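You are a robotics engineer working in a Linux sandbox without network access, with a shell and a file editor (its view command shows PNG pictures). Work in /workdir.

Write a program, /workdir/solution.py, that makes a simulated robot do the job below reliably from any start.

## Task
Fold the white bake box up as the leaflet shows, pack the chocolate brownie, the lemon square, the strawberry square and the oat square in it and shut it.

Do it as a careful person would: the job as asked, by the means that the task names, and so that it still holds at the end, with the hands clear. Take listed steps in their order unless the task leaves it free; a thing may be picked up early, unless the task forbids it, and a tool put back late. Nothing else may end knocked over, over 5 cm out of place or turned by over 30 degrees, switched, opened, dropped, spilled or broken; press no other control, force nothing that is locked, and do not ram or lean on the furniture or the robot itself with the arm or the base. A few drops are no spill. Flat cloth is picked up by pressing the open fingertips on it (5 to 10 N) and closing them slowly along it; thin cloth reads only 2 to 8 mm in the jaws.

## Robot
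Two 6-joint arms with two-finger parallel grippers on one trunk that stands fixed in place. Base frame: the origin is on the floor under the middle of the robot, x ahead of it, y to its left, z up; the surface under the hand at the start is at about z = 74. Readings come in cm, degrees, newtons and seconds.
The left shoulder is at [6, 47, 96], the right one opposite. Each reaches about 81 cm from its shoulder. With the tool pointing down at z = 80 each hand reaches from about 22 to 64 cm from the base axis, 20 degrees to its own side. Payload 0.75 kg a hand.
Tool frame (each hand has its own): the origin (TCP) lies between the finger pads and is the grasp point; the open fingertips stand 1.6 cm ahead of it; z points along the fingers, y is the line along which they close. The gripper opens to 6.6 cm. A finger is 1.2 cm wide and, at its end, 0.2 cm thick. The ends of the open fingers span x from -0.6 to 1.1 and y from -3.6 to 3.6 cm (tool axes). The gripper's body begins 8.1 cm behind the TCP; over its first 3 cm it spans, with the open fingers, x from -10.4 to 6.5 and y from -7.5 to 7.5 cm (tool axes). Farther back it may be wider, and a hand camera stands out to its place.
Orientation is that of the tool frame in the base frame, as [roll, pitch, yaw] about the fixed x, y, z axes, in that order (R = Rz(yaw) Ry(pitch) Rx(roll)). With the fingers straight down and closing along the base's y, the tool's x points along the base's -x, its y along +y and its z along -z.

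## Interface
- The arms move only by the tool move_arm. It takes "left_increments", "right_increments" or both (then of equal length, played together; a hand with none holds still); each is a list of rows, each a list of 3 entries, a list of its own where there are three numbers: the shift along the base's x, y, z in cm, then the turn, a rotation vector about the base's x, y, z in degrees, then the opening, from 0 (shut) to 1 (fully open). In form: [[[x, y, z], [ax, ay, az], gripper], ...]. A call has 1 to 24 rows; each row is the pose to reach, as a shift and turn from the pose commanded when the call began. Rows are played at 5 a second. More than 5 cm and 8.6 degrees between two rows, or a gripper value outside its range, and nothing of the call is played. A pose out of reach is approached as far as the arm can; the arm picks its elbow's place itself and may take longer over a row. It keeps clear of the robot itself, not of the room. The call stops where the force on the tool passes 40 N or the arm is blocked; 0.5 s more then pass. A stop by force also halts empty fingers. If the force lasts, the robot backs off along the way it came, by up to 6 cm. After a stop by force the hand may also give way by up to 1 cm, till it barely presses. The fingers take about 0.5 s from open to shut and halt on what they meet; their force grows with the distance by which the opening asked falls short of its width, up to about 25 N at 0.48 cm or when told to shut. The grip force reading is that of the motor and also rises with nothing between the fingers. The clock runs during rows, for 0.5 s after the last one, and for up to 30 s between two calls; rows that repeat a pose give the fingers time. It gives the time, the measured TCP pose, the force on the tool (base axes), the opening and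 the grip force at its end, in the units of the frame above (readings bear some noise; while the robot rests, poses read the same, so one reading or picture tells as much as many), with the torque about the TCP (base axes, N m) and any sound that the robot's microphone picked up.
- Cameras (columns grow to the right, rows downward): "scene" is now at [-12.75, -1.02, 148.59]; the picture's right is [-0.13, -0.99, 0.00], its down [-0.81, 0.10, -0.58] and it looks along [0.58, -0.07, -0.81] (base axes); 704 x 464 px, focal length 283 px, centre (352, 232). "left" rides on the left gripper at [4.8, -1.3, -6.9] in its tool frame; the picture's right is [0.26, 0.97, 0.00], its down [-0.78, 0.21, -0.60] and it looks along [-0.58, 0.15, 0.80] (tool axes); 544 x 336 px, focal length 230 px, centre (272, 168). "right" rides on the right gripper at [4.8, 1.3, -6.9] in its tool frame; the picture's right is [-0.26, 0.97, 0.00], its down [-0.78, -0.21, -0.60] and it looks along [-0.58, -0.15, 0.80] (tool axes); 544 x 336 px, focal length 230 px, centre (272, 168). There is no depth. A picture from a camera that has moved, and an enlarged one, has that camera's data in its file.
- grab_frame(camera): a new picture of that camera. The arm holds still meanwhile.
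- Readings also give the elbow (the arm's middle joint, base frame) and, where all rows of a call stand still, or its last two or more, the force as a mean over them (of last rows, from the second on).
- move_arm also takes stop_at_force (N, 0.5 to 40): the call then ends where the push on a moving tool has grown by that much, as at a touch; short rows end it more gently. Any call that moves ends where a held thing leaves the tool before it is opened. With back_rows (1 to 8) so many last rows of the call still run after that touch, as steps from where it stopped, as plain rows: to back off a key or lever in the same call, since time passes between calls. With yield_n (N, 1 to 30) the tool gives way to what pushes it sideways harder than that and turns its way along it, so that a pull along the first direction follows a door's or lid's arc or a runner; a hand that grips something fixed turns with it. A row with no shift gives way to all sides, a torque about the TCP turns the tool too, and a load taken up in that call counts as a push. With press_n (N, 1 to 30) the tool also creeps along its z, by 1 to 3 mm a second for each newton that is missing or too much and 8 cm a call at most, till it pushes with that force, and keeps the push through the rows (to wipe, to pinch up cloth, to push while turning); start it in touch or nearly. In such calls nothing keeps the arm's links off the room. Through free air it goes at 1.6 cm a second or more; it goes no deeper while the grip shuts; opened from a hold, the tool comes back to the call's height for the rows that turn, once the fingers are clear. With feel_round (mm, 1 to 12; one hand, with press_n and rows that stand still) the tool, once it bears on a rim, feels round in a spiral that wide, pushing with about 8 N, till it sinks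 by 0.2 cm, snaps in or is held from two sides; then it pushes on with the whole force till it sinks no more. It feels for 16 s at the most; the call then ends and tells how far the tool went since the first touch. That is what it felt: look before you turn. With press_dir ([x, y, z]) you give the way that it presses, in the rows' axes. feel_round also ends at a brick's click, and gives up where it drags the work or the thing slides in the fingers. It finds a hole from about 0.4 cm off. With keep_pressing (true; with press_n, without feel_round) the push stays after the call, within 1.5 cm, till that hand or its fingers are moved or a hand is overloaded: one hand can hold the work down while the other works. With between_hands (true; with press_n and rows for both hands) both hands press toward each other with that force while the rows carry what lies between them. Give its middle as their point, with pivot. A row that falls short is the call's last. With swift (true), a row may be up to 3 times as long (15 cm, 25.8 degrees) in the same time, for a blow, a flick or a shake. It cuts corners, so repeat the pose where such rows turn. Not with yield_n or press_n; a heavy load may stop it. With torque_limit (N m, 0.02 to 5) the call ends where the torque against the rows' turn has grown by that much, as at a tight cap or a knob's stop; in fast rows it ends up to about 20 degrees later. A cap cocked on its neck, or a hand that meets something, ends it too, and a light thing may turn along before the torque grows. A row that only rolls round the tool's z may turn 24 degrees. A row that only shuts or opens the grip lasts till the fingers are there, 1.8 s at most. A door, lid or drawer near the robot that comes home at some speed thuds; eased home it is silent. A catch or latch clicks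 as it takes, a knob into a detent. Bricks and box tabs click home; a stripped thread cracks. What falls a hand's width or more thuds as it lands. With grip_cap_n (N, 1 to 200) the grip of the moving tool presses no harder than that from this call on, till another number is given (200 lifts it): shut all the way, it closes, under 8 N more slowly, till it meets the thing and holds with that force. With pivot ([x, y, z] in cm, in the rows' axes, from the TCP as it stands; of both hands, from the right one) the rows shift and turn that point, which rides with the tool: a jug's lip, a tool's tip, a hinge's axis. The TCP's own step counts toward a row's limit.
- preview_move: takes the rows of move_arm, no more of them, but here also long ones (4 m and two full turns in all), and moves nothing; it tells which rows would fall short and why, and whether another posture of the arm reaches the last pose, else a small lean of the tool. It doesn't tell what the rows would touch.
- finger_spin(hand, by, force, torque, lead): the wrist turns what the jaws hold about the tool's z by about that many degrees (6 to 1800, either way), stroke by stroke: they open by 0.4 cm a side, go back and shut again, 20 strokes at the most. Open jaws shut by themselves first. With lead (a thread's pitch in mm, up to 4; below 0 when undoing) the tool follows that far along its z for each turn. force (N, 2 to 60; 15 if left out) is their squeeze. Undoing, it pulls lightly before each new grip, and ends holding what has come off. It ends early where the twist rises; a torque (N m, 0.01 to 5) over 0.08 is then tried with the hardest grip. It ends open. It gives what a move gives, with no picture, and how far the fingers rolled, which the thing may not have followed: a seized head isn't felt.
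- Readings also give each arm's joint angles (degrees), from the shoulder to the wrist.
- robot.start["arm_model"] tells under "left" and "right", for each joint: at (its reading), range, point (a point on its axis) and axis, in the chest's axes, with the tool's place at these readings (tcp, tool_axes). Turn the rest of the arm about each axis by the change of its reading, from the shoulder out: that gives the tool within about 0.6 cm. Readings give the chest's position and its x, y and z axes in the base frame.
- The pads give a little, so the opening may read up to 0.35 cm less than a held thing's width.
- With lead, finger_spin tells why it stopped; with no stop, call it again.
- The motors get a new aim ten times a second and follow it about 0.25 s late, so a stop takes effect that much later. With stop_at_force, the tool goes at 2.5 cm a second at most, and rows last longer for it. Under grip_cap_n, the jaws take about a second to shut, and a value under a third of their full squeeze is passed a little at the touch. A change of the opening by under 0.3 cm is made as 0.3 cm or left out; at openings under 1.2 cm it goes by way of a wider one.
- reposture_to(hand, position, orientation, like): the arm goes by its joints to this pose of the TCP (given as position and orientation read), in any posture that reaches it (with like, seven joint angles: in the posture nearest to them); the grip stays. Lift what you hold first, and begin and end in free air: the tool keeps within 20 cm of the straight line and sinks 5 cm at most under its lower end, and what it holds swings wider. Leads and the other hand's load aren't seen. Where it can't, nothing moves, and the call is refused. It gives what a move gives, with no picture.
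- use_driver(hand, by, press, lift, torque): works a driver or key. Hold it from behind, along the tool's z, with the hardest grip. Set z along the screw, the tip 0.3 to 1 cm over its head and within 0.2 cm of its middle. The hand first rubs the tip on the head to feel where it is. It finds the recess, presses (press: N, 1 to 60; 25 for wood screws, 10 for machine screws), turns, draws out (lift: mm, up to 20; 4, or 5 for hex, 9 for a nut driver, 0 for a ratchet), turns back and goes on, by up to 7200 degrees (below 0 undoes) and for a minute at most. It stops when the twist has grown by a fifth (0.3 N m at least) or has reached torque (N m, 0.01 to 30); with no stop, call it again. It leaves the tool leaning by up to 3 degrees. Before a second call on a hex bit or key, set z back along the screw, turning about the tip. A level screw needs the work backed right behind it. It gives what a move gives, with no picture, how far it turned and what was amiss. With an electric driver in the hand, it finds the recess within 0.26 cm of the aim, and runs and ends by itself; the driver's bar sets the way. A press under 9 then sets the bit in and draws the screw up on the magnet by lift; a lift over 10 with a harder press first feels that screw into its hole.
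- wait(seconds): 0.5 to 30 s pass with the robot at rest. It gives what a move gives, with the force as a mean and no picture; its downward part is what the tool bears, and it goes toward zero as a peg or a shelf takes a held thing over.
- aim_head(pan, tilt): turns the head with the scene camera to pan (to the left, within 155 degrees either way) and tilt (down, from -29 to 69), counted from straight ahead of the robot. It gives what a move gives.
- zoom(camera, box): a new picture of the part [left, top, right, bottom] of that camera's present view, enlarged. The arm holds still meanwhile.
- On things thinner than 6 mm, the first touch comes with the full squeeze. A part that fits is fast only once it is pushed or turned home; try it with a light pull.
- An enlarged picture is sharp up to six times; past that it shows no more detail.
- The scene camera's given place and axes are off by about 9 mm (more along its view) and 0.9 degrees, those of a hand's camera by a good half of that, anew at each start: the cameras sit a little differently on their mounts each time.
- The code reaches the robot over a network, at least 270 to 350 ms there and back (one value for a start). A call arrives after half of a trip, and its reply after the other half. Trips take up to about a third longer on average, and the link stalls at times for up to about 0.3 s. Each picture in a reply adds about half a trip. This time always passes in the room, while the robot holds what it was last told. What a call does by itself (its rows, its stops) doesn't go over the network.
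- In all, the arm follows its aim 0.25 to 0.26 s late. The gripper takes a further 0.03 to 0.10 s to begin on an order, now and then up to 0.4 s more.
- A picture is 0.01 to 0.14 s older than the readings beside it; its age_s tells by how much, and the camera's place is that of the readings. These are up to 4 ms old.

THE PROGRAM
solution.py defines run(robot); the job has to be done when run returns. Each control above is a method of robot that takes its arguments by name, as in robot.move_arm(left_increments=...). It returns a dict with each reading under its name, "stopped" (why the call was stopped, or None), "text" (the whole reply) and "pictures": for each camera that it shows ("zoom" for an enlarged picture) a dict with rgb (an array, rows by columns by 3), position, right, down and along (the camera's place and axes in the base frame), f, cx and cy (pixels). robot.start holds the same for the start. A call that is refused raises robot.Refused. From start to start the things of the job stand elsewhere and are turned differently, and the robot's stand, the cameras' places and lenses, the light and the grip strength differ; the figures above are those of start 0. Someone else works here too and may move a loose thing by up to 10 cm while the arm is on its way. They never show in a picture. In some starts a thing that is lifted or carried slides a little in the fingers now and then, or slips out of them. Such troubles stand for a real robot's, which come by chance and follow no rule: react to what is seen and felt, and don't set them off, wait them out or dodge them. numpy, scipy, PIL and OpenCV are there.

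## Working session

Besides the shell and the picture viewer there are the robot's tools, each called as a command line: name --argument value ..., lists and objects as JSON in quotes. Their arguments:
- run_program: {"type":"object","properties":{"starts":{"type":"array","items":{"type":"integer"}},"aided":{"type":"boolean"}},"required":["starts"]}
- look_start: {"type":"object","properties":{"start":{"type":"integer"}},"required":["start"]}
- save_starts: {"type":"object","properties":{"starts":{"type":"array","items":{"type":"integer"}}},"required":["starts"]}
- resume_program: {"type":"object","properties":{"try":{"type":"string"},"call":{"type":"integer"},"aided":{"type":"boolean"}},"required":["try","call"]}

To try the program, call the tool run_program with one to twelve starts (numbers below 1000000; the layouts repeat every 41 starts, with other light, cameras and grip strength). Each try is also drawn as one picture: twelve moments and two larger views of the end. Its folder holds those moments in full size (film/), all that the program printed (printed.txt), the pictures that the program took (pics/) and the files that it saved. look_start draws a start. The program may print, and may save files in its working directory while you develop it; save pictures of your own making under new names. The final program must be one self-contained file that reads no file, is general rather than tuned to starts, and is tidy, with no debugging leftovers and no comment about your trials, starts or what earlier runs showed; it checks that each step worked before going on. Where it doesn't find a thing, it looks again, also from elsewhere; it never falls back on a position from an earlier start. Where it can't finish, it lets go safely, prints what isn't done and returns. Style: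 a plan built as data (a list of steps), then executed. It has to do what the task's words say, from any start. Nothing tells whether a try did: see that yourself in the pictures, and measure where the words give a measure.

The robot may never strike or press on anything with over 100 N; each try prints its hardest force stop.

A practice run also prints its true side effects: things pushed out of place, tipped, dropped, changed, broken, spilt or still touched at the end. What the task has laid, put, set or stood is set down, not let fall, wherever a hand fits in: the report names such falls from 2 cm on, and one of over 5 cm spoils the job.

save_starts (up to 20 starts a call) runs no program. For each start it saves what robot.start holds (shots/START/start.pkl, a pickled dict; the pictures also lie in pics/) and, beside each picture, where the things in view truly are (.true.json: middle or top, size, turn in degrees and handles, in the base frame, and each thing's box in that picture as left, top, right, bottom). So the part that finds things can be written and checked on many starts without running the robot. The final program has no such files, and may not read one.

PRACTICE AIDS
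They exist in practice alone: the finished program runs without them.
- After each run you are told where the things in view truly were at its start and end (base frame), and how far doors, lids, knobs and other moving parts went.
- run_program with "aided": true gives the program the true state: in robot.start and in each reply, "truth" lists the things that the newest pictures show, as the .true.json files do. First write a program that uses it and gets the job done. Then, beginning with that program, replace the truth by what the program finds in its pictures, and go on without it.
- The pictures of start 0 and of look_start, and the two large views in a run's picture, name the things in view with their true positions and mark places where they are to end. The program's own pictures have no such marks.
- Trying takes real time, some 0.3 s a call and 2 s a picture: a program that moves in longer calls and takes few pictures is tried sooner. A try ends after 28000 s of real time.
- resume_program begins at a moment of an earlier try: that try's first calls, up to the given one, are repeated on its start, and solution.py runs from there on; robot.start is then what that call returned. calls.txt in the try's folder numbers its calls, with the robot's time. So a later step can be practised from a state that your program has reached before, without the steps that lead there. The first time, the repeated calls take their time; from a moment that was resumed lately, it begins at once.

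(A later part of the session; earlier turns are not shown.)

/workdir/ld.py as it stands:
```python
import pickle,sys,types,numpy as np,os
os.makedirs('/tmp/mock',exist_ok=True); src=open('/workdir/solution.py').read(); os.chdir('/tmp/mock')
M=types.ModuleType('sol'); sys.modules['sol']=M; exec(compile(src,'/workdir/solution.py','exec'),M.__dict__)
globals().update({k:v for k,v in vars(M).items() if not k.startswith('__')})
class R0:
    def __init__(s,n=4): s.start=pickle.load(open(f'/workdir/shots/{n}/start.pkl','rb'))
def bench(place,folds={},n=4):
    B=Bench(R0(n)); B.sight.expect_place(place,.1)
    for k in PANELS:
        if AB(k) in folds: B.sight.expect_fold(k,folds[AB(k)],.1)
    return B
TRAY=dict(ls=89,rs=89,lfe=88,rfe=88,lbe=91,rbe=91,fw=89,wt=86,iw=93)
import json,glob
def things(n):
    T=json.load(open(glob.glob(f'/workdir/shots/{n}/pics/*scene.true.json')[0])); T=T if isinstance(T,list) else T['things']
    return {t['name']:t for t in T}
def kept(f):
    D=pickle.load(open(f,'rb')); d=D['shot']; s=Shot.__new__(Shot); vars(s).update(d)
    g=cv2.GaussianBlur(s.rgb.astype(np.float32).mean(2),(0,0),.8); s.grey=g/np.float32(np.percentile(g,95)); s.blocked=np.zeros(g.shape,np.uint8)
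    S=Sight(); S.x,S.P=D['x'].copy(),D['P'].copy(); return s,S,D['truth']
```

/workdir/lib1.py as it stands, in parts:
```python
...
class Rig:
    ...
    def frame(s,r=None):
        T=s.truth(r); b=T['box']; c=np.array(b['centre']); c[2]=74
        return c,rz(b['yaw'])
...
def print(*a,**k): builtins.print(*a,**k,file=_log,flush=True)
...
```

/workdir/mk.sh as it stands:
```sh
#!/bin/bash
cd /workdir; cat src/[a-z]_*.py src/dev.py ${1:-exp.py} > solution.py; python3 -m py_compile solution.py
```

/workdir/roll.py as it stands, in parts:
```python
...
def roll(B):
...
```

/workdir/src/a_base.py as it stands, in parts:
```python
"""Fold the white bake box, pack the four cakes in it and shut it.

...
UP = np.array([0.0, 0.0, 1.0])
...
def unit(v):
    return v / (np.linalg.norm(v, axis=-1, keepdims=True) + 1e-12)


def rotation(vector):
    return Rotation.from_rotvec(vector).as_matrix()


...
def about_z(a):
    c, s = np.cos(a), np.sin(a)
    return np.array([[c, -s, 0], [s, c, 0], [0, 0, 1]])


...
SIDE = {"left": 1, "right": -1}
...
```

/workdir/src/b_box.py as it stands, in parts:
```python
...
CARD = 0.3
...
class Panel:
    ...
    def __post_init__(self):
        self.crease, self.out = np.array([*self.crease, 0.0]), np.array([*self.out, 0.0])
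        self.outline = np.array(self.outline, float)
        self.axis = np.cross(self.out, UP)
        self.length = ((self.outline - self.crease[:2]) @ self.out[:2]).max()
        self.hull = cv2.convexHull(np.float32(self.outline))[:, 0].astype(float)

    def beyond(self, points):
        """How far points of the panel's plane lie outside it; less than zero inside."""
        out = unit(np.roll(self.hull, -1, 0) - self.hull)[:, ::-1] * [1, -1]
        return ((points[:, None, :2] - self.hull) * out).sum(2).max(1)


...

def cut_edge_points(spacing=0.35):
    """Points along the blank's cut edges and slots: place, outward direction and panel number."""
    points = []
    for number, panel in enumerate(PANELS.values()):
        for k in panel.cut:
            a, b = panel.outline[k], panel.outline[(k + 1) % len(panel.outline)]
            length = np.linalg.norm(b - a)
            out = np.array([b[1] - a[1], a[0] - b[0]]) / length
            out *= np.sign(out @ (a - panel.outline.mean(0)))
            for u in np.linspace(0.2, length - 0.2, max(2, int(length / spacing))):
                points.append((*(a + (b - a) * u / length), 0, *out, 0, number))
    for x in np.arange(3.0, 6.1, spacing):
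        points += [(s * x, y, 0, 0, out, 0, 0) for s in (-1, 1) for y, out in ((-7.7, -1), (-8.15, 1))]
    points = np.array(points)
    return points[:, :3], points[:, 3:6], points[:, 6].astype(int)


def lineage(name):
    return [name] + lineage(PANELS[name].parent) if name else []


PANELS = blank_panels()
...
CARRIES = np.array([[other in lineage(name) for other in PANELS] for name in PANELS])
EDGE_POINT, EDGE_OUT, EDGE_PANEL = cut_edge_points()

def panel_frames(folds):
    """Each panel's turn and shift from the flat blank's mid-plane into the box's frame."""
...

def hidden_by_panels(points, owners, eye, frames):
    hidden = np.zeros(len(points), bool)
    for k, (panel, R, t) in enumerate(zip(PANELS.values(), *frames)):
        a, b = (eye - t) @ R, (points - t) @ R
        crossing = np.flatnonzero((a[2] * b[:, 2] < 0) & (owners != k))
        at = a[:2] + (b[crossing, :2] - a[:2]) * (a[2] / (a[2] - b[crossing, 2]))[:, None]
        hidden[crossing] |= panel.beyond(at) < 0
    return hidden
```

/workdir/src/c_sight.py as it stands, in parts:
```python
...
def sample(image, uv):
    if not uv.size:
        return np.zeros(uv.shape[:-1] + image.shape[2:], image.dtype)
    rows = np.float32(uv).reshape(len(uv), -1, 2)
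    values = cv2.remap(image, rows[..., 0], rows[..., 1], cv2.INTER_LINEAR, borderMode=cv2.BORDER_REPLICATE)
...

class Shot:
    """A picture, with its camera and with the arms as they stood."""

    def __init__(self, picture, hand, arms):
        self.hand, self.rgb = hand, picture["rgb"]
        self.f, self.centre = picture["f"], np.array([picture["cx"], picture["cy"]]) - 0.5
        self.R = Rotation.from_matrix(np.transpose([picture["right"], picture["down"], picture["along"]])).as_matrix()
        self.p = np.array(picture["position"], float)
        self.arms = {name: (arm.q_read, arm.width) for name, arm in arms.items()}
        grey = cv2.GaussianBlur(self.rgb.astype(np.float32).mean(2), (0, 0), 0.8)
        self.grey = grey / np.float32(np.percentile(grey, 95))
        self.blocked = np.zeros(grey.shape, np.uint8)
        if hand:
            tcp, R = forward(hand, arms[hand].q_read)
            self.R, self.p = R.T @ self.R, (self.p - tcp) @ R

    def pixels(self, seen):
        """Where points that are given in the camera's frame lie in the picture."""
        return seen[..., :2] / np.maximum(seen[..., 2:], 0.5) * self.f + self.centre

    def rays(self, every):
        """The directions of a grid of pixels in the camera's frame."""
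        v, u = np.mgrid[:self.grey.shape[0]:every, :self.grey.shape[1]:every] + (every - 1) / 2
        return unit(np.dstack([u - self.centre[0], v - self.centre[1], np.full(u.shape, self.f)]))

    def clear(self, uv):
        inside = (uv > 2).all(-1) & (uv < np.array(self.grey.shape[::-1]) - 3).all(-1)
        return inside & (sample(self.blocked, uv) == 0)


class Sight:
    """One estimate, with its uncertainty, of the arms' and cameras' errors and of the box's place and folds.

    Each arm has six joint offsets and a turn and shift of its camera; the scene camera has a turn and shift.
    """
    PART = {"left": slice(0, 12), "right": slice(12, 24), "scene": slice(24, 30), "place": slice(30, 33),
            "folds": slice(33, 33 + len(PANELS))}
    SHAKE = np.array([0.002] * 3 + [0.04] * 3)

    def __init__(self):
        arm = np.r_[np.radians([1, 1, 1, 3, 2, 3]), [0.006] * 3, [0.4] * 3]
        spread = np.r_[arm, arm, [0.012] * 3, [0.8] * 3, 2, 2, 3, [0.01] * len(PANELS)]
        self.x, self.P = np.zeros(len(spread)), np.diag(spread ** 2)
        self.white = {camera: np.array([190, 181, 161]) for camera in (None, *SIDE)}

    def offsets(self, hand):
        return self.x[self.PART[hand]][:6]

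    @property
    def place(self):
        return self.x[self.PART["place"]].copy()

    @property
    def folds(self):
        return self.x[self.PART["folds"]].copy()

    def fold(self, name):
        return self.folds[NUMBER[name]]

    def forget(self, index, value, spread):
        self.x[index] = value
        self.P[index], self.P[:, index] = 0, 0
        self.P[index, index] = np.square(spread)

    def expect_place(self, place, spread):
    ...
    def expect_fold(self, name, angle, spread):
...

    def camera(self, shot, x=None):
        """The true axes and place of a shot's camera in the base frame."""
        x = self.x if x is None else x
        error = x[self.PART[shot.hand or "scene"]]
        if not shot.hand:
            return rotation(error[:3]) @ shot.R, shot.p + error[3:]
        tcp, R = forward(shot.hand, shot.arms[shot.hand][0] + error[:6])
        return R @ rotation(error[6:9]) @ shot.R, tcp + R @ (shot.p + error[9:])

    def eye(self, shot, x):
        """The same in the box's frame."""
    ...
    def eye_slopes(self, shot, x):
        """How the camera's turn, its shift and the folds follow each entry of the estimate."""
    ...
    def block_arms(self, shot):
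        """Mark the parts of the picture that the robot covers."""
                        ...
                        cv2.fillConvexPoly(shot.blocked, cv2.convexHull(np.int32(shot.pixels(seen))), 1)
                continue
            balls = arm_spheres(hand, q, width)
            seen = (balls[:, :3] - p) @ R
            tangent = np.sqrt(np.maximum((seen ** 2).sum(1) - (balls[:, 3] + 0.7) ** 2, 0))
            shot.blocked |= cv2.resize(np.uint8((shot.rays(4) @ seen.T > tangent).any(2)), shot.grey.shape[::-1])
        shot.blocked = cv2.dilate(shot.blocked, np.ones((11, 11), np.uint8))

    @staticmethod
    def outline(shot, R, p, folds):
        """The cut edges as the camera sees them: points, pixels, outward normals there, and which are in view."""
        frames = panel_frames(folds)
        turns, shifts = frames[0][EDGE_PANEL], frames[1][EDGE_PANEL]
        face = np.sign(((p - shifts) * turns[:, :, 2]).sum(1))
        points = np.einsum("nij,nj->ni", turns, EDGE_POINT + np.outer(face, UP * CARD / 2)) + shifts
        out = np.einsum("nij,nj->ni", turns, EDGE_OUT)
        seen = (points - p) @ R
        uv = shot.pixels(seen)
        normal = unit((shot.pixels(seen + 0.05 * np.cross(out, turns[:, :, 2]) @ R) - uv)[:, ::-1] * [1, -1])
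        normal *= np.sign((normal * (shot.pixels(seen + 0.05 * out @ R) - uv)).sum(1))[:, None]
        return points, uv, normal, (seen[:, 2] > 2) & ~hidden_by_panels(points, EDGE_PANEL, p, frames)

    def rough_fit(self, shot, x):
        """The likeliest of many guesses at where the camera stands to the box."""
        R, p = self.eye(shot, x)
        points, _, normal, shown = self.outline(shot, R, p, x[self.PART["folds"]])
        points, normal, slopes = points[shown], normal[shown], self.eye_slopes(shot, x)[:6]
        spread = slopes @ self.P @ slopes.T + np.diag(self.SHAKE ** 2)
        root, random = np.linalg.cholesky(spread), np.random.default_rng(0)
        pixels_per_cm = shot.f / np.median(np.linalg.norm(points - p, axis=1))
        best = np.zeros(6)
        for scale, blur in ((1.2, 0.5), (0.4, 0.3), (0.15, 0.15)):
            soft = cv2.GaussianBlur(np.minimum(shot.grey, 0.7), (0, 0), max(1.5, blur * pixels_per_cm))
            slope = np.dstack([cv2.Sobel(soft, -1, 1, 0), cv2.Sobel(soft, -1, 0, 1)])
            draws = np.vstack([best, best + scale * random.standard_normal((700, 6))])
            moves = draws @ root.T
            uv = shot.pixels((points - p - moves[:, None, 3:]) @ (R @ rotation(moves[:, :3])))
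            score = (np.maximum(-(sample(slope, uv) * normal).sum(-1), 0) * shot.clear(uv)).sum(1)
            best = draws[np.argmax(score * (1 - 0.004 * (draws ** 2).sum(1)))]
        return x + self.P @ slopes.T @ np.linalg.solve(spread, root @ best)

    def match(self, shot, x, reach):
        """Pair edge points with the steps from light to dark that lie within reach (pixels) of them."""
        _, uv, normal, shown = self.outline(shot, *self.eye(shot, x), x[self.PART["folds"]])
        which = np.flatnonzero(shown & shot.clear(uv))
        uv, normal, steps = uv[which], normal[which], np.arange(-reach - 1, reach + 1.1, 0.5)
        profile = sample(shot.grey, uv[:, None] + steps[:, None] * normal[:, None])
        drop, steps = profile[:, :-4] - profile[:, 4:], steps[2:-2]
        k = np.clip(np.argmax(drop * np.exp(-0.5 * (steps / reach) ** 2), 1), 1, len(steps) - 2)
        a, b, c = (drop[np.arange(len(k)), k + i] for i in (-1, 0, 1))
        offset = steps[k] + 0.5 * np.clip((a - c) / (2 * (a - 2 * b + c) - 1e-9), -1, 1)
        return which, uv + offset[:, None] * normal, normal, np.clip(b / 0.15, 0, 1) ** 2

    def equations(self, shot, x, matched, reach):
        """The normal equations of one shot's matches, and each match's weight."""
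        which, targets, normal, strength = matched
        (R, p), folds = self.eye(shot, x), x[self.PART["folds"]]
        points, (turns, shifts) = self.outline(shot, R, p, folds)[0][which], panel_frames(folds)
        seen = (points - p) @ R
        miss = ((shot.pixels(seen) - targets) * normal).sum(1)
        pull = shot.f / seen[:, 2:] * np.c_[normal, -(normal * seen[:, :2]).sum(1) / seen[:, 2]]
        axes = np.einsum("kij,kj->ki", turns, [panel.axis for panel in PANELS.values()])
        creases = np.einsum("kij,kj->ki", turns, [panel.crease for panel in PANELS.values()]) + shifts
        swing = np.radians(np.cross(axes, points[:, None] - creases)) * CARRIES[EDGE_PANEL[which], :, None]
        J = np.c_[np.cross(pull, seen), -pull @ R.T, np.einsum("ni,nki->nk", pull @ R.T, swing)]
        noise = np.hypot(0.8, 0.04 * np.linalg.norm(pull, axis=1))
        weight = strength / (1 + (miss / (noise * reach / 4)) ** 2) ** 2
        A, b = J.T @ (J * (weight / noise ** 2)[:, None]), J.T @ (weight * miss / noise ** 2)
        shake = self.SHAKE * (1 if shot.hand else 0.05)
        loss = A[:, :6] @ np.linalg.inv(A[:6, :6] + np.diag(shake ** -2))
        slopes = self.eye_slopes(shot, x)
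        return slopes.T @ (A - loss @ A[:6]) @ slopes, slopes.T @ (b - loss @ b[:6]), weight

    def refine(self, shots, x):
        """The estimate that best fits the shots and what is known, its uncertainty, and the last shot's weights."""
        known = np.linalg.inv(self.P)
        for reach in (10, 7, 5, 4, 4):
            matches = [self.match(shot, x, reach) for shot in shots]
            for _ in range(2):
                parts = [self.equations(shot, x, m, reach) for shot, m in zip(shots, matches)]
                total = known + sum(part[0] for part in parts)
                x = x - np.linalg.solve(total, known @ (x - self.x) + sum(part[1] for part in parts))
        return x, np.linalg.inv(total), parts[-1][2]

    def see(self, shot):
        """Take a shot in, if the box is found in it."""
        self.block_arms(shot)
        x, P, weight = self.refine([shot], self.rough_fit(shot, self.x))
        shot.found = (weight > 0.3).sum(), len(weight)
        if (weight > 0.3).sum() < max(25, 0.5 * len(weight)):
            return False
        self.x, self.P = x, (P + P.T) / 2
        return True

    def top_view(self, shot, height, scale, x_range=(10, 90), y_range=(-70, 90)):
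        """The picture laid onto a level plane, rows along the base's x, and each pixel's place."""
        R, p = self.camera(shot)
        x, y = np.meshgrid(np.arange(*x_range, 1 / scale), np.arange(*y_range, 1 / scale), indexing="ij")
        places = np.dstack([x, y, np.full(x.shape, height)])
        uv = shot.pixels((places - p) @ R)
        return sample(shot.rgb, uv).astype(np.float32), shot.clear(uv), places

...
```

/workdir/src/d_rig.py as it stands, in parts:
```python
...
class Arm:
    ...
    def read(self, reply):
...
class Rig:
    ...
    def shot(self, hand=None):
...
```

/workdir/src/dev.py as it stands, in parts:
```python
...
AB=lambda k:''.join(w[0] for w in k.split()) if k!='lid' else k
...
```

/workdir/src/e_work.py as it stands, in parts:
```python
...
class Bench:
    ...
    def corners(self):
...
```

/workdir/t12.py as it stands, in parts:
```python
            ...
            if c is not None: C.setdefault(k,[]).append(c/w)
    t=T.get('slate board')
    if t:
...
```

View /tmp/m.png

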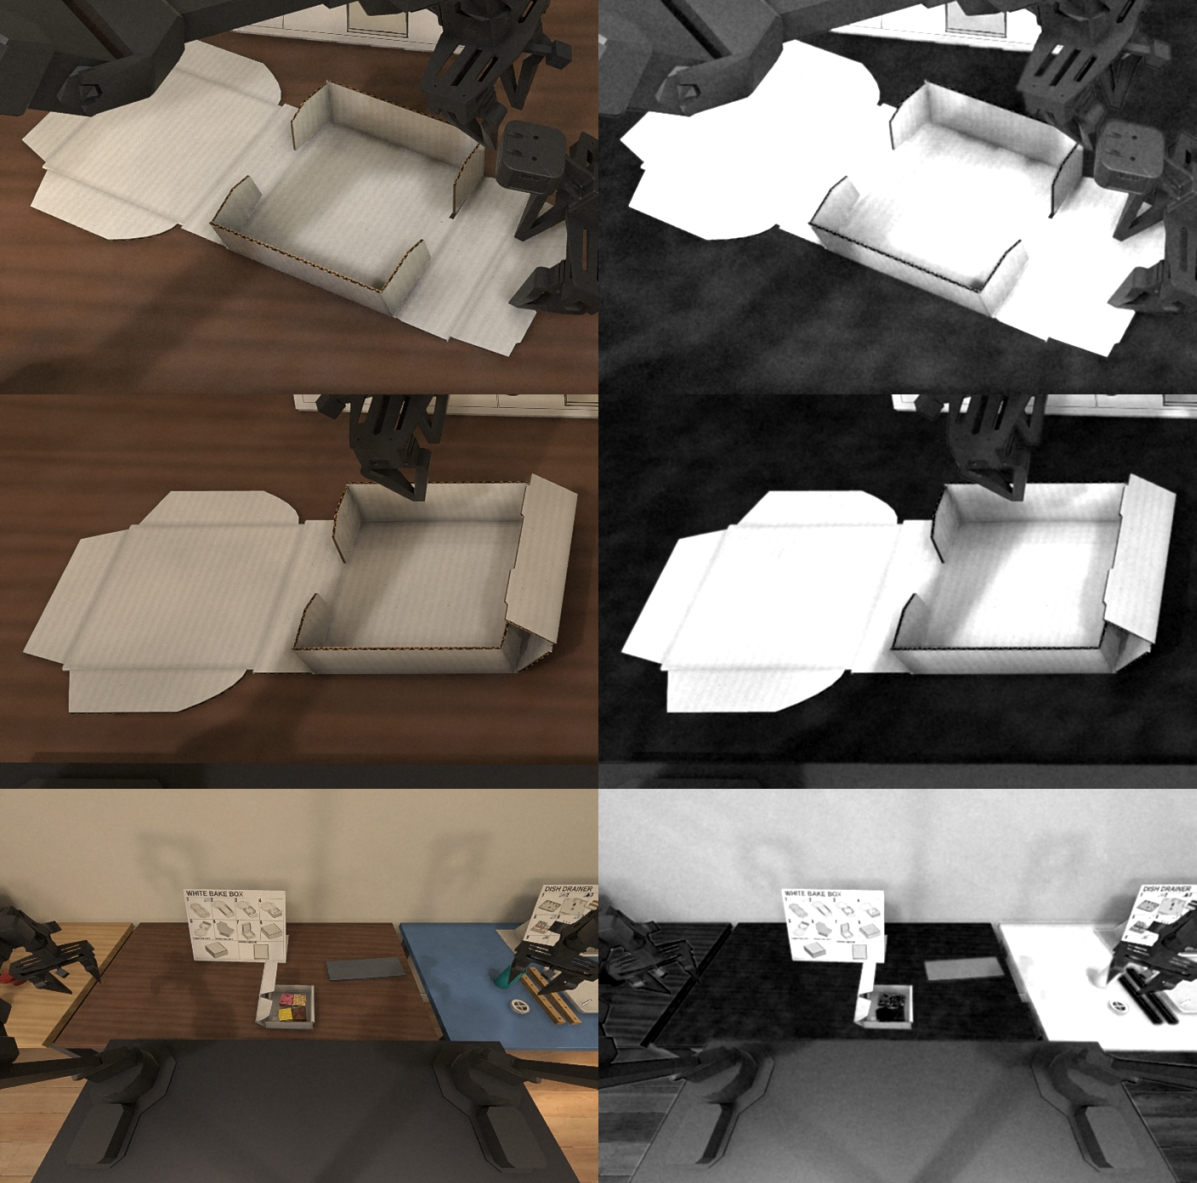

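```bash
cd /workdir; awk '/^def square_up/{p=1} p&&/^$/{exit} p' runs/060_start4/solution.py; grep -E "rest|side|free" runs/060_start4/log.txt | cut -c1-110 | sed 's/box [-0-9.,]*//' | head -40; echo; grep -vE "^ *!!" runs/063_start4/log.txt | cut -c1-130 | head -24;  grep -E "press|click|cap5|eased|off|open" runs/066_start4/log.txt | cut -c1-150; cat mock.py
```

```text
def square_up(bench, name):
    """Pinch a side wall upright, with the inner finger standing on the floor."""
    levers = [replace(lever_for(bench, name, name, PANELS[name].crease * 1.59, side), inset=3.5) for side in (-1, 1)]
    lever = max(levers, key=lambda option: slack("left", option.pose(0)))
    stand = lever.pose(0, press=12)
    bench.travel("left", lever.pose(0).shifted(UP * 7))
    bench.move("left", lever.pose(0).shifted(UP * 0.5), stand, step=1.5)
    bench.move("left", stand.but(gap=lever.inset - 0.2), jaw=0.5, hold=3, grip_cap_n=8)
    state(bench, ' square', 'left')
    bench.move("left", stand, lever.pose(0).shifted(UP * 0.8), lever.pose(0).shifted(UP * 7), jaw=0.6)
179 rest   rfe=-2 rs=84 rbe=-3
185 rest left back ear   bw=-1 lbe=27 lid=1
191 rest left back ear   bw=0 lbe=45 lid=0
197 rest left back ear   ls=80 lbe=93
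203 rest right back ear   rbe=37
209 rest right back ear   rs=77 rbe=91
215 rest left front ear   ls=86 lfe=44
221 rest left front ear   ls=81 lfe=84
227 rest right front ear   rfe=44 rs=84
233 rest right front ear   rfe=84 rs=78
251  rest 13   wt=2 iw=13
265  rest 29   wt=4 iw=30 lbe=92
279  rest 45   wt=4 iw=47
296  rest 76   wt=4 iw=80
314  rest 87   wt=6 iw=90
328  rest 16   fw=16 wt=6 iw=90
342  rest 27   fw=26 wt=5 rbe=90
356  rest 48   fw=47 rfe=84 lfe=84
361 left side   
366 right side   rfe=84 rs=84

371 slid tip -3.4,-5.1,0.3 e -0.2,0.1,-0.0 w6.56 g0 F-4,1,14 box -2.0,-14.1,-1.7 ls=82 rs=83 lbe=113 rbe=101 lfe=83
373 place [35.57 16.39 -0.72]  box 0.5,0.2,-0.3 lbe=93 rbe=91
376 slid tip -0.9,9.3,0.3 e -0.2,0.1,-0.0 w6.56 g0 F-3,-0,14 box -0.1,-1.6,0.7 
378 place [35.02 14.61 -0.29]  box 0.5,0.2,0.3 rfe=83
SAVED near call 378
slack [6, 13, 11, 13, 18, 21, 19, 14, 9]
holder 1.9318377866022995 [-0.   -0.42 -0.91] [-0.   -0.91  0.42]
380 held tip -0.1,1.2,0.5 e -0.1,0.1,-0.1 w6.56 g0 F-2,1,10 box 0.5,0.2,0.3 fw=44
384 before tip -1.0,-12.6,1.7 e 0.0,-0.0,-0.0 w6.60 g0 F-2,-4,1 box 0.5,0.1,0.1 
385 before tip -1.0,-12.5,1.7 e 0.0,-0.0,-0.0 w6.60 g0 F-2,-2,1 box 0.5,0.1,0.1 
386 raise tip -1.0,-8.9,4.0 e 0.0,-0.2,-0.1 w6.60 g0 F-3,-9,0 box 0.5,0.1,0.1 fw=90 rfe=90 rs=82 lfe=90
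388 178 tip -0.7,-8.8,3.8 e 0.3,-0.1,-0.0 w4.52 g1 F2,3,-1 box 0.6,0.2,0.1 ls=81
389 195 tip -0.6,-8.8,3.2 e 0.4,-0.1,0.3 w4.28 g2 F-3,-8,3 box 0.6,0.2,0.1 fw=91 wt=6 rfe=92 iw=97 lfe=92
390 212 tip -0.6,-8.8,3.2 e 0.4,-0.0,0.8 w3.92 g4 F-5,-13,9 box 0.6,0.2,0.1 ls=82 rfe=94 iw=104 lfe=93
392 228 tip -0.5,-8.7,3.0 e 0.5,0.1,0.9 w3.20 g6 F-4,-11,8 box 0.6,0.2,0.1 fw=90 wt=9 ls=83 rfe=90 iw=116 rs=83 lfe=90
393 242 tip -0.5,-8.7,3.0 e 0.4,0.2,1.1 w2.76 g14 F-3,-11,9 box 0.6,0.2,0.1 wt=16 ls=84 iw=118 rs=84
395 254 tip -0.5,-8.7,3.0 e 0.4,0.3,1.1 w2.32 g12 F-2,-7,7 box 0.6,0.2,0.1 wt=22 ls=85 iw=121 rs=85
396 263 tip -0.5,-8.7,3.0 e 0.4,0.3,1.2 w1.84 g13 F-2,-8,8 box 0.6,0.2,0.1 wt=28 ls=86 iw=126 rs=86
SAVED r263 call 397
398 squeezed tip -0.5,-8.6,3.0 e 0.5,0.2,1.2 w1.16 g20 F1,1,2 box 0.6,0.2,0.1 wt=45 ls=87 iw=124 rs=87
400 pressed tip -0.5,-8.6,2.9 e 0.5,0.0,1.7 w0.80 g33 F-4,-6,23 box 0.6,0.2,0.1 fw=91 wt=57 ls=88 iw=122 rs=88
402 open tip -0.9,-9.5,1.9 e 0.1,0.1,0.1 w2.64 g0 F2,6,-2 box 0.6,0.2,0.1 fw=90 wt=41 iw=121
SAVED rolled call 403
presser 1.3841505578005675 [-0.32 -0.56 -0.77] [ 0.1  -0.82  0.56]
398 press tip 6.1,-8.1,5.4 e 0.1,0.1,0.1 w0.00 g26 F-1,2,6 box 0.4,0.0,0.3 z74.3 t1 fw=90 wt=58
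399 cap5 tip -1.2,-9.0,3.2 e 0.4,-0.0,0.7 w0.88 g7 F-2,-5,-4 box 0.3,-0.1,0.3 z74.6 t3 wt=59 iw=120 bw=0
400 press 12 w0.88 g6 tip 6.2,-8.2,5.5 e 0.2,0.0,0.3 w0.00 g26 F2,0,13 box 0.4,-0.1,-0.7 z74.7 t3 wt=60 bw=-1
401 press 17 w0.88 g6 tip 6.3,-8.2,5.5 e 0.3,-0.0,0.3 w0.00 g26 F2,1,16 box 0.4,0.0,-0.7 z74.8 t4 iw=119
402 press 22 w0.88 g6 tip 6.3,-8.2,5.5 e 0.3,0.0,0.3 w0.00 g26 F3,-1,20 box 0.4,0.0,-0.7 z74.8 t4 wt=61 bw=0
403 press 27 w0.88 g6 tip 6.3,-8.2,5.4 e 0.3,0.0,0.3 w0.00 g26 F-0,2,24 box 0.4,-0.1,-0.7 z74.8 t4 iw=118
404 press 31 w0.88 g7 tip 6.3,-8.1,5.4 e 0.3,0.1,0.2 w0.00 g26 F-2,2,25 box 0.4,-0.1,-0.7 z74.7 t4 wt=63 iw=117 bw=1
405 press 35 w0.88 g8 tip 6.4,-8.1,5.3 e 0.3,0.1,0.1 w0.00 g26 F1,-0,29 box 0.5,-0.1,-0.7 z74.7 t4 wt=74 iw=107
  !! 406 heard: click, click
406 press 38 w0.92 g6 tip 6.4,-8.1,5.2 e 0.4,0.1,0.0 w0.00 g26 F3,-1,33 box 0.5,-0.1,-0.7 z74.7 t4 wt=80 ls=89 iw=100 rs=89
SAVED pressed call 407
408 eased tip -1.4,-9.5,1.8 e 0.2,-0.2,-0.2 w1.60 g0 F-2,-6,1 box 0.4,-0.1,-0.7 wt=86 iw=95 bw=0
409 off tip 8.6,-3.7,11.7 e 0.1,0.0,0.1 w0.00 g26 F0,0,-3 box 0.4,-0.1,-0.7 fw=89 iw=93
410 open tip -1.5,-11.0,2.0 e 0.1,0.0,0.0 w6.52 g0 F-4,-9,0 box 0.4,-0.1,-0.7 
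"""kinematic stand-in for dry runs: python3 mock.py [start] [ckpt]"""
import sys,os,json,pickle,numpy as np,cv2,gc
n=sys.argv[1] if len(sys.argv)>1 else '8'
os.makedirs('/tmp/mock',exist_ok=True); src=open('/workdir/solution.py').read(); os.chdir('/tmp/mock')
import types; M=types.ModuleType('sol'); sys.modules['sol']=M; exec(compile(src,'/workdir/solution.py','exec'),M.__dict__)
LIM=[]
class Robot:
    class Refused(Exception): pass
    def __init__(s):
        s.start=pickle.load(open(f'/workdir/shots/{n}/start.pkl','rb')); T=json.load(open(f'/workdir/shots/{n}/pics/000_scene.true.json'))['things']
        s.start['truth']=T; b=T[0]; s.place=[*b['centre'][:2],b['yaw']]; S=M.Sight(); s.arms={h:M.Arm(h,S,s.start) for h in M.SIDE}
        s.lens={h:M.Shot(s.start['pictures'][h],h,s.arms) for h in M.SIDE}; s.pose={h:M.forward(h,a.q_read) for h,a in s.arms.items()}; s.q={h:a.q_read for h,a in s.arms.items()}; s.g={h:1 for h in M.SIDE}; s.first=True; s.B=None
    def bench(s):
        if s.B is None:
            s.B=[o for o in gc.get_objects() if isinstance(o,M.Bench)][0]
        return s.B
    def reply(s):
        r=dict(stopped=None,text='time')
        for h,(p,R) in s.pose.items():
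            q=s.q[h]=M.inverse(h,p,R,s.q[h])
            if (q<M.JOINT_LOW).any() or (q>M.JOINT_HIGH).any(): LIM.append((s.B.rig.robot.n,h,np.degrees(q).round()))
            r.update({h+'_position':list(p),h+'_orientation':list(M.Rotation.from_matrix(R).as_euler('xyz',degrees=True)),h+'_joint angles':list(np.degrees(np.insert(q,2,0))),h+'_width':s.g[h]*6.6,h+'_gripper_force':0,h+'_ft_force':[0,0,0],h+'_torque':[0,0,0]})
        return r
    def move_arm(s,**k):
        s.bench()
        for h in M.SIDE:
            rows=k.get(h+'_increments')
            if rows:
                assert len(rows)<=24; p,R=s.pose[h]
                for d,a,g in rows: s.pose[h]=(p+d,M.rotation(np.radians(a))@R); s.g[h]=g; r=s.reply()
        for h,a in s.B.arms.items():
            if h+'_increments' in k:
                q=a.q_wanted-s.B.sight.offsets(h); p,R=M.forward(h,q)
                r.update({h+'_position':list(p),h+'_orientation':list(M.Rotation.from_matrix(R).as_euler('xyz',degrees=True)),h+'_width':a.wanted.opening})
        return r
    def reposture_to(s,hand,position,orientation,like=None): s.pose[hand]=(np.array(position),M.Rotation.from_euler('xyz',orientation,degrees=True).as_matrix()); return s.reply()
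    def aim_head(s,**k): s.bench(); return s.reply()
    def wait(s,**k): return s.reply()
    def render(s,pic,W,H,R,p):
        B=s.bench(); known=B.sight.place.any(); place=B.sight.place if known else s.place; im=np.full((H,W,3),60,np.uint8); RB=M.about_z(np.radians(place[2]))
        R0,p0=R,p; hand=pic.get('hand'); R,p=B.sight.camera(M.Shot(dict(pic,rgb=im,position=p,right=R[:,0],down=R[:,1],along=R[:,2]),hand,B.arms))
        for pan,Rp,t in zip(M.PANELS.values(),*M.panel_frames(B.sight.folds)):
            X=(np.c_[pan.outline,np.full(len(pan.outline),.15)]@Rp.T+t)@RB.T+[*place[:2],74]; d=(X-p)@R
            if d[:,2].min()>.5: cv2.fillPoly(im,[np.int32((d[:,:2]/d[:,2:]*pic['f']+[pic['cx']-.5,pic['cy']-.5])*16)],(220,220,220),cv2.LINE_AA,4)
        return dict(pic,rgb=im,position=p0,right=R0[:,0],down=R0[:,1],along=R0[:,2])
    def grab_frame(s,camera):
        pic=s.start['pictures'][camera]
        if camera=='scene': return dict(text='',pictures={camera:s.render(pic,704,464,np.array([pic['right'],pic['down'],pic['along']]).T,np.array(pic['position']))})
        p,R=s.pose[camera]; L=s.lens[camera]; return dict(text='',pictures={camera:s.render(dict(pic,hand=camera),544,336,R@L.R,p+R@L.p)})
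    def zoom(s,camera,box):
        pic=s.start['pictures']['scene']; k=704/(box[2]-box[0]); z=dict(pic,f=pic['f']*k,cx=(pic['cx']-box[0])*k,cy=(pic['cy']-box[1])*k)
        return dict(text='',pictures={'zoom':s.render(z,704,464,np.array([pic['right'],pic['down'],pic['along']]).T,np.array(pic['position']))})
M.Sight.see=(lambda f:lambda S,sh:(setattr(sh,'found',(0,0)),True)[1] if len(sys.argv)<3 else f(S,sh))(M.Sight.see)
R=Robot()
def rs(B,p,f=M.restore):
    f(B,p)
    for h,a in B.arms.items(): R.pose[h]=a.command; R.q[h]=a.q_read
M.restore=rs
M.run(R); print('mock ok; limit rows',len(LIM),LIM[:1],sorted({l[0] for l in LIM})[:12])
```

```bash
cd /workdir; mkdir -p old/src1; cp src/*.py old/src1/; python3 - <<'E'
s=open('src/b_box.py').read()
a=s.index('def cut_edge_points'); b=s.index('def lineage')
s=s[:a]+'''def edge_points(spacing=0.4):
    """Points along the panels' outlines and the slots: place, outward direction, panel, and whether it is cut there."""
    points = []
    for number, panel in enumerate(PANELS.values()):
        for k, (a, b) in enumerate(zip(panel.outline, np.roll(panel.outline, -1, 0))):
            length = np.linalg.norm(b - a)
            out = np.array([b[1] - a[1], a[0] - b[0]]) / length
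            out *= np.sign(out @ (a - panel.outline.mean(0)))
            for u in np.linspace(0.2, length - 0.2, int(length / spacing)):
                points.append((*(a + (b - a) * u / length), 0, *out, 0, number, k in panel.cut))
    for x in np.arange(3.0, 6.1, spacing):
        points += [(s * x, y, 0, 0, out, 0, 0, True) for s in (-1, 1) for y, out in ((-7.7, -1), (-8.15, 1))]
    points = np.array(points)
    return points[:, :3], points[:, 3:6], points[:, 6].astype(int), points[:, 7].astype(bool)


'''+s[b:]
s=s.replace('EDGE_POINT, EDGE_OUT, EDGE_PANEL = cut_edge_points()','EDGE_POINT, EDGE_OUT, EDGE_PANEL, EDGE_CUT = edge_points()')
s=s.replace('''        self.hull = cv2.convexHull(np.float32(self.outline))[:, 0].astype(float)
''','''        self.hull = cv2.convexHull(np.float32(self.outline))[:, 0].astype(float)
        self.normals = unit(np.roll(self.hull, -1, 0) - self.hull)[:, ::-1] * [1, -1]
''').replace('''        out = unit(np.roll(self.hull, -1, 0) - self.hull)[:, ::-1] * [1, -1]
        return ((points[:, None, :2] - self.hull) * out).sum(2).max(1)
''','''        return (points[:, :2] @ self.normals.T - (self.hull * self.normals).sum(1)).max(1)
''')
s=s.replace('''def hidden_by_panels(points, owners, eye, frames):
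''','''def box_corners(folds):
    """Each panel's corners in the box's frame."""
    return [panel.hull @ R[:, :2].T + t for panel, R, t in zip(PANELS.values(), *panel_frames(folds))]


def hidden_by_panels(points, owners, eye, frames):
''')
open('src/b_box.py','w').write(s)

s=open('src/c_sight.py').read()
s=s.replace('''        grey = cv2.GaussianBlur(self.rgb.astype(np.float32).mean(2), (0, 0), 0.8)
        self.grey = grey / np.float32(np.percentile(grey, 95))
        self.blocked = np.zeros(grey.shape, np.uint8)
''','''        self.white, self.card = whiteness(self.rgb)
        self.blocked = np.zeros(self.card.shape, np.uint8)
''').replace('.grey.shape','.card.shape')
s=s.replace('''class Shot:
''','''def whiteness(rgb):
    """The colour of a picture's whitest parts, and a map that is 1 on such card and 0 on wood and on cut edges."""
    soft = cv2.GaussianBlur(np.float32(rgb), (0, 0), 0.8)
    level = soft.min(2)
    white = np.median(soft[level >= np.percentile(level, 92)], 0) + 1
    return white, np.float32(2 * soft[..., 2] / white[2] - soft[..., 0] / white[0])


class Shot:
''')
s=s.replace('''        self.white = {camera: np.array([190, 181, 161]) for camera in (None, *SIDE)}
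''','')
s=s.replace('''    def forget(self, index''','''    @property
    def doubtful(self):
        """Which folds are known only roughly."""
        return np.diag(self.P)[self.PART["folds"]] > 3.0 ** 2

    def forget(self, index''')
a=s.index('    @staticmethod\n    def outline'); b=s.index('    def match(')
s=s[:a]+'''    @staticmethod
    def edges(p, frames):
        """The edge points on the faces that are turned toward an eye, and the panels' axes there."""
        turns, shifts = frames[0][EDGE_PANEL], frames[1][EDGE_PANEL]
        face = np.sign(((p - shifts) * turns[:, :, 2]).sum(1))
        return np.einsum("nij,nj->ni", turns, EDGE_POINT + np.outer(face, UP * CARD / 2)) + shifts, turns

    def outline(self, shot, R, p, folds):
        """The edge points, their pixels, the outward normals there, and which of them should show as edges."""
        frames = panel_frames(folds)
        points, turns = self.edges(p, frames)
        out, rays = np.einsum("nij,nj->ni", turns, EDGE_OUT), unit(points - p)
        seen, along = (points - p) @ R, np.cross(out, turns[:, :, 2])
        uv, across = shot.pixels(seen), unit(np.cross(along, rays))
        across *= np.sign((across * out).sum(1))[:, None]
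        normal = unit((shot.pixels(seen + 0.05 * along @ R) - uv)[:, ::-1] * [1, -1])
        normal *= np.sign((normal * (shot.pixels(seen + 0.05 * across @ R) - uv)).sum(1))[:, None]
        on_ground = ~hidden_by_panels(points + 0.14 * across + 40 * rays, -1, p, frames)
        shows_cut = EDGE_CUT & ((out * rays).sum(1) < -0.3)
        hidden = hidden_by_panels(points, EDGE_PANEL, p, frames) | (seen[:, 2] < 2)
        return points, uv, normal, (on_ground | shows_cut) & ~hidden

    def rough_fit(self, shot, x):
        """The likeliest of many guesses at where the camera stands to the box."""
        R, p = self.eye(shot, x)
        points, _, normal, shown = self.outline(shot, R, p, x[self.PART["folds"]])
        shown &= ~(CARRIES @ self.doubtful)[EDGE_PANEL]
        points, normal, slopes = points[shown], normal[shown], self.eye_slopes(shot, x)[:6]
        spread = slopes @ self.P @ slopes.T + np.diag(self.shake(shot) ** 2)
        root, random = np.linalg.cholesky(spread), np.random.default_rng(0)
        pixels_per_cm, best = shot.f / np.linalg.norm(p), np.zeros(6)
        for scale, blur in ((1.2, 0.5), (0.4, 0.3), (0.15, 0.12)):
            soft = cv2.GaussianBlur(np.clip(shot.card, 0.1, 0.6), (0, 0), max(1.5, blur * pixels_per_cm))
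            slope = np.dstack([cv2.Sobel(soft, -1, 1, 0), cv2.Sobel(soft, -1, 0, 1)])
            draws = np.vstack([best, best + scale * random.standard_normal((700, 6))])
            moves = draws @ root.T
            uv = shot.pixels((points - p - moves[:, None, 3:]) @ (R @ rotation(moves[:, :3])))
            score = (np.maximum(-(sample(slope, uv) * normal).sum(-1), 0) * shot.clear(uv)).sum(1)
            best = draws[np.argmax(score * (1 - 0.004 * (draws ** 2).sum(1)))]
        return x + self.P @ slopes.T @ np.linalg.solve(spread, root @ best)

    def evidence(self, shot, x):
        """For each edge point that should show, how plainly the card ends there (0 to 1); else not a number."""
        points, uv, normal, shown = self.outline(shot, *self.eye(shot, x), x[self.PART["folds"]])
        steps = np.linspace(-0.3, 0.3, 9) * shot.f / np.linalg.norm(self.eye(shot, x)[1])
        profile = np.maximum(sample(shot.card, uv[:, None] + steps[:, None] * normal[:, None]), 0)
        drop = ((profile[:, :5] - profile[:, 4:]) / (profile[:, :5] + 0.15)) * [0.7, 0.9, 1, 0.9, 0.7]
        return np.where(shown & shot.clear(uv), np.clip(2.5 * drop.max(1) - 0.25, 0, 1), np.nan)

    def scan_folds(self, shot, x):
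        """Try each doubtful fold through its range, from the floor outward."""
        unknown, x = self.doubtful, x.copy()
        for k in np.flatnonzero(unknown):
            unknown[k], index = False, self.PART["folds"].start + k
            counted = ~(CARRIES @ unknown)[EDGE_PANEL]
            draws = np.linspace(-2.5, 2.5, 51)
            angles, scores = self.x[index] + draws * np.sqrt(self.P[index, index]), -draws ** 2 / 2
            for i, x[index] in enumerate(angles):
                scores[i] += np.nansum(self.evidence(shot, x)[counted] - 0.4)
            x[index] = angles[np.argmax(scores)]
        return x

'''+s[b:]
s=s.replace('profile = sample(shot.grey,','profile = sample(shot.card,')
s=s.replace('''        points, (turns, shifts) = self.outline(shot, R, p, folds)[0][which], panel_frames(folds)
''','''        turns, shifts = panel_frames(folds)
        points = self.edges(p, (turns, shifts))[0][which]
''')
s=s.replace('''        shake = self.SHAKE * (1 if shot.hand else 0.05)
        loss = A[:, :6] @ np.linalg.inv(A[:6, :6] + np.diag(shake ** -2))
''','''        loss = A[:, :6] @ np.linalg.inv(A[:6, :6] + np.diag(self.shake(shot) ** -2))
''').replace('''    SHAKE = np.array([0.002] * 3 + [0.04] * 3)
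''','').replace('''    def camera(self, shot''','''    @staticmethod
    def shake(shot):
        """How far a camera's turn and place stray from one shot to the next."""
        return np.array([0.002] * 3 + [0.04] * 3) * (1 if shot.hand else 0.05)

    def camera(self, shot''')
s=s.replace('''        return slopes.T @ (A - loss @ A[:6]) @ slopes, slopes.T @ (b - loss @ b[:6]), weight
''','''        return slopes.T @ (A - loss @ A[:6]) @ slopes, slopes.T @ (b - loss @ b[:6])
''').replace('''"""The normal equations of one shot's matches, and each match's weight."""''','''"""The normal equations of one shot's matches."""''')
a=s.index('    def refine('); b=s.index('    def top_view(')
s=s[:a]+'''    def refine(self, shots, x):
        """The estimate that best fits the shots and what is known, and its uncertainty."""
        known = np.linalg.inv(self.P)
        for reach in (8, 6, 4, 4) if shots[-1].hand else (5, 4, 3):
            matches = [self.match(shot, x, reach) for shot in shots]
            for _ in range(2):
                parts = [self.equations(shot, x, m, reach) for shot, m in zip(shots, matches)]
                total = known + sum(part[0] for part in parts)
                x = x - np.linalg.solve(total, known @ (x - self.x) + sum(part[1] for part in parts))
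        return x, np.linalg.inv(total)

    def agreement(self, shot, x):
        """The share of the edges that are where an estimate has them."""
        evidence = self.evidence(shot, x)
        return np.nansum(evidence) / max(np.isfinite(evidence).sum(), 40)

    def see(self, shot):
        """Take a shot in, if the box is found in it."""
        self.block_arms(shot)
        x, P = self.refine([shot], self.scan_folds(shot, self.rough_fit(shot, self.x)))
        found = self.agreement(shot, x) > 0.6
        if found:
            self.x, self.P = x, (P + P.T) / 2
        return found

'''+s[b:]
open('src/c_sight.py','w').write(s)
s=open('ld.py').read()
s=s.replace("g=cv2.GaussianBlur(s.rgb.astype(np.float32).mean(2),(0,0),.8); s.grey=g/np.float32(np.percentile(g,95)); s.blocked=np.zeros(g.shape,np.uint8)","s.white,s.card=whiteness(s.rgb); s.blocked=np.zeros(s.card.shape,np.uint8)")
s+='''
def overlay(S,s,x=None):
    x=S.x if x is None else x; im=s.rgb[...,::-1].copy(); im[s.blocked>0]//=2; ev=S.evidence(s,x); uv=S.outline(s,*S.eye(s,x),x[S.PART['folds']])[1]
    for (u,v),e in zip(uv,ev):
        if e==e: cv2.circle(im,(int(u*8),int(v*8)),10,(0,255*float(e),255*float(1-e)),-1,cv2.LINE_AA,3)
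    return im
def mont(ims,c=2,k=1):
    H=max(i.shape[0] for i in ims); W=max(i.shape[1] for i in ims); ims=[cv2.copyMakeBorder(i,0,H-i.shape[0],0,W-i.shape[1],0) for i in ims]; ims+=[ims[0]*0]*(-len(ims)%c)
    cv2.imwrite('/tmp/m.png',cv2.resize(np.vstack([np.hstack(ims[i:i+c]) for i in range(0,len(ims),c)]),None,fx=k,fy=k,interpolation=cv2.INTER_AREA))
'''
open('ld.py','w').write(s)
E
./mk.sh; cat > t16.py <<'E'
from ld import *
import time
ims=[]; rs=np.random.default_rng(0)
for f in sorted(glob.glob('/workdir/runs/0[2-6]*/keep/*_*_None.pkl')):
    s,S,T=kept(f); S.forget(np.arange(30),S.x[:30],np.full(30,1e-5))
    tr={k:t['now'] for k,t in T.items() if 'now' in t}; p0=S.place
    S.expect_place(p0+rs.normal(0,1,3)*[.4,.4,1],.6)
    work=[k for k in tr if tr[k]>10]; work=list(rs.permutation(work)[:2])
    for k in list(PANELS)[1:]: S.expect_fold(k,tr.get(k,0)+(rs.normal()*12 if k in work else rs.normal()),15 if k in work else 2)
    t=time.time(); ok=S.see(s); b=T['box']
    print(f[14:17],f[-20:-9],ok,'%.2f %.1fs'%(S.agreement(s,S.x),time.time()-t),S.place-[*b['centre'][:2],b['yaw']],' '.join('%s%s=%.0f%+.0f'%('*'*(k in work),AB(k),v,S.fold(k)-v) for k,v in tr.items() if k in work or abs(S.fold(k)-v)>2))
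    ims.append(overlay(S,s))
mont([ims[i] for i in (3,5,8,11)],2,.9)
E
python3 t16.py
```

```text
027 p/136_sides True 0.98 0.2s [-0.58  0.01  0.06] 
045 p/174_sides True 0.94 0.7s [-0.49 -0.    0.35] *ls=84+1 *rs=71-1
046 p/177_sides True 0.94 0.6s [-0.56 -0.01  0.35] wt=-0+2 *ls=84+1 *rs=82-1
046 ep/238_ears True 0.96 0.7s [-0.5   0.02  0.28] lfe=86+2 *lbe=87+1 *rbe=89+1
047 p/288_inner True 0.95 0.7s [-0.49  0.06 -0.01] *ls=82+0 *rs=77+0
048 p/327_front True 0.96 0.7s [-0.44  0.02 -0.18] *fw=48-1 *lbe=86+1
054 p/161_sides True 0.92 0.7s [-0.41 -0.15 -0.03] *ls=78+1 *rs=75-1
055 p/173_sides True 0.94 0.7s [-0.34 -0.12 -0.33] *ls=85+0 *rs=81-1
055 ep/228_ears True 0.98 0.8s [-0.4  -0.1  -0.36] *rbe=92+1 *lfe=83+1
056 p/366_front True 0.97 0.8s [-0.44 -0.1   0.4 ] *rfe=82+6 iw=10-2 *rbe=92+0
058 p/351_front True 0.98 0.7s [-0.39 -0.1   0.25] wt=6+2 *ls=76+0 *rbe=91+1
060 p/367_front True 0.96 0.7s [-0.44 -0.06 -0.54] *rfe=84-34 *iw=86+4
```

View /tmp/m.png

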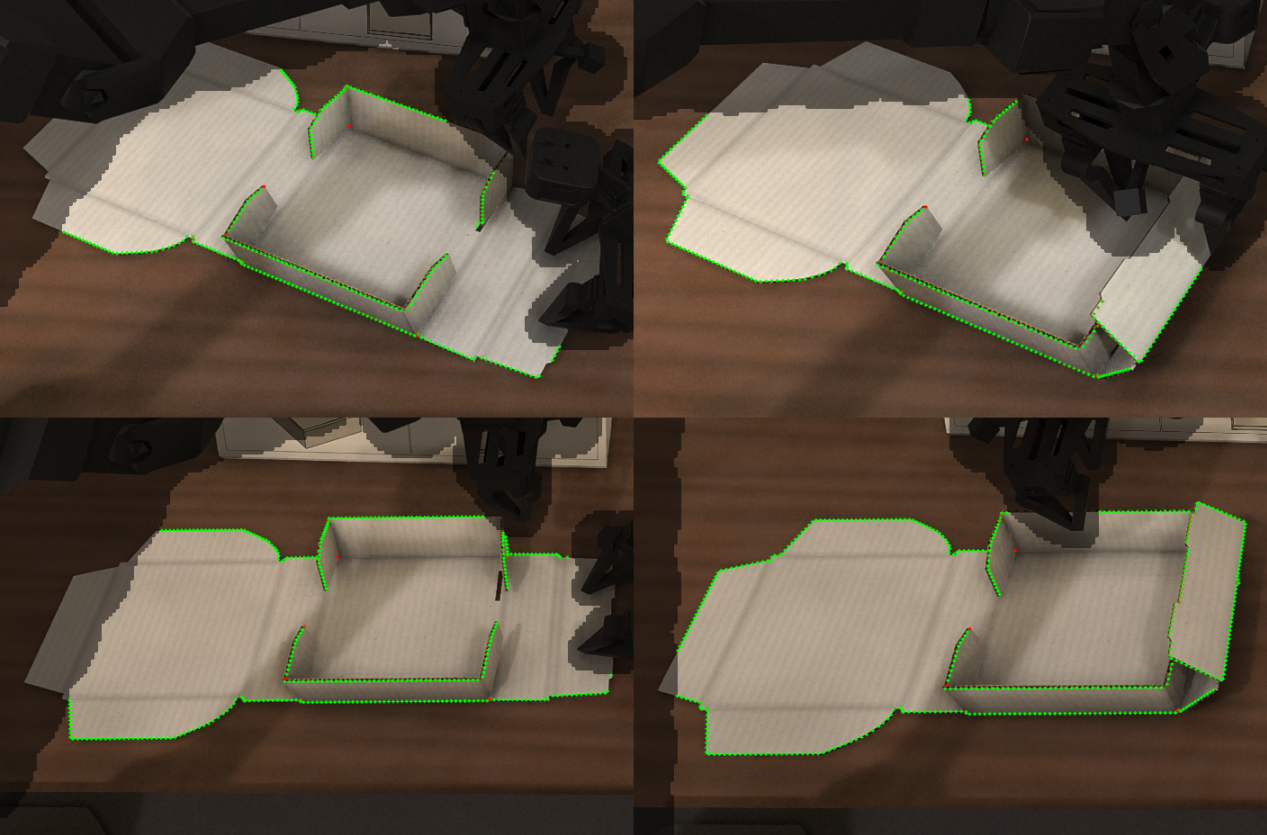

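```bash
cd /workdir; cat > /tmp/t.py <<'E'
import sys; sys.path.insert(0,'/workdir')
from ld import *
ims=[]
for n in range(20):
    T=things(n); b=T['white bake box']; sl=T.get('slate board'); lf=T.get('box leaflet')
    B=bench([*b['centre'][:2],b['yaw']],n=n); c=B.corners()
    sc=np.array([(x,y,0) for x in(-5.5,5.5) for y in(-16.5,16.5)])@about_z(np.radians(sl['yaw'])).T+sl['centre']
    print(n,b['centre'][:2],b['yaw'],'x %.0f..%.0f'%(c[:,0].min(),c[:,0].max()),'| slate',sl['centre'][:2],sl['yaw'],'xmin %.0f top'%sc[:,0].min(),sc[np.argmax(sc[:,1]),:2].round(),'| leaf',lf and (lf['centre'][:2],lf['yaw']))
    if n in (1,3,14,16,18,9):
        s=Shot(B.rig.robot.start['pictures']['scene'],None,B.arms); rgb,cl,pl=B.sight.top_view(s,74,4,(10,75),(-45,55))
        im=np.ascontiguousarray(np.uint8(rgb[::-1,::-1,::-1]))
        for x in range(20,70,10): cv2.putText(im,str(x),(0,(75-x)*4),0,.4,(0,255,0)); im[(75-x)*4,::6]=(0,255,0)
        im[::6,55*4]=(0,255,0); cv2.putText(im,str(n),(370,20),0,.6,(0,255,255)); ims.append(im)
mont(ims,3,1)
E
python3 /tmp/t.py
```

```text
0 [35.9, 17.7] -17.0 x 20..55 | slate [43.8, -15.3] 68.0 xmin 26 top [31. -4.] | leaf None
1 [36.7, 26.0] -16.0 x 21..56 | slate [36.6, -13.3] -19.0 xmin 26 top [37.  4.] | leaf NoneTraceback (most recent call last):
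  File "/tmp/t.py", line 7, in <module>
    sc=np.array([(x,y,0) for x in(-5.5,5.5) for y in(-16.5,16.5)])@about_z(np.radians(sl['yaw'])).T+sl['centre']
                                                                                      ~~^^^^^^^
TypeError: 'NoneType' object is not subscriptable
```

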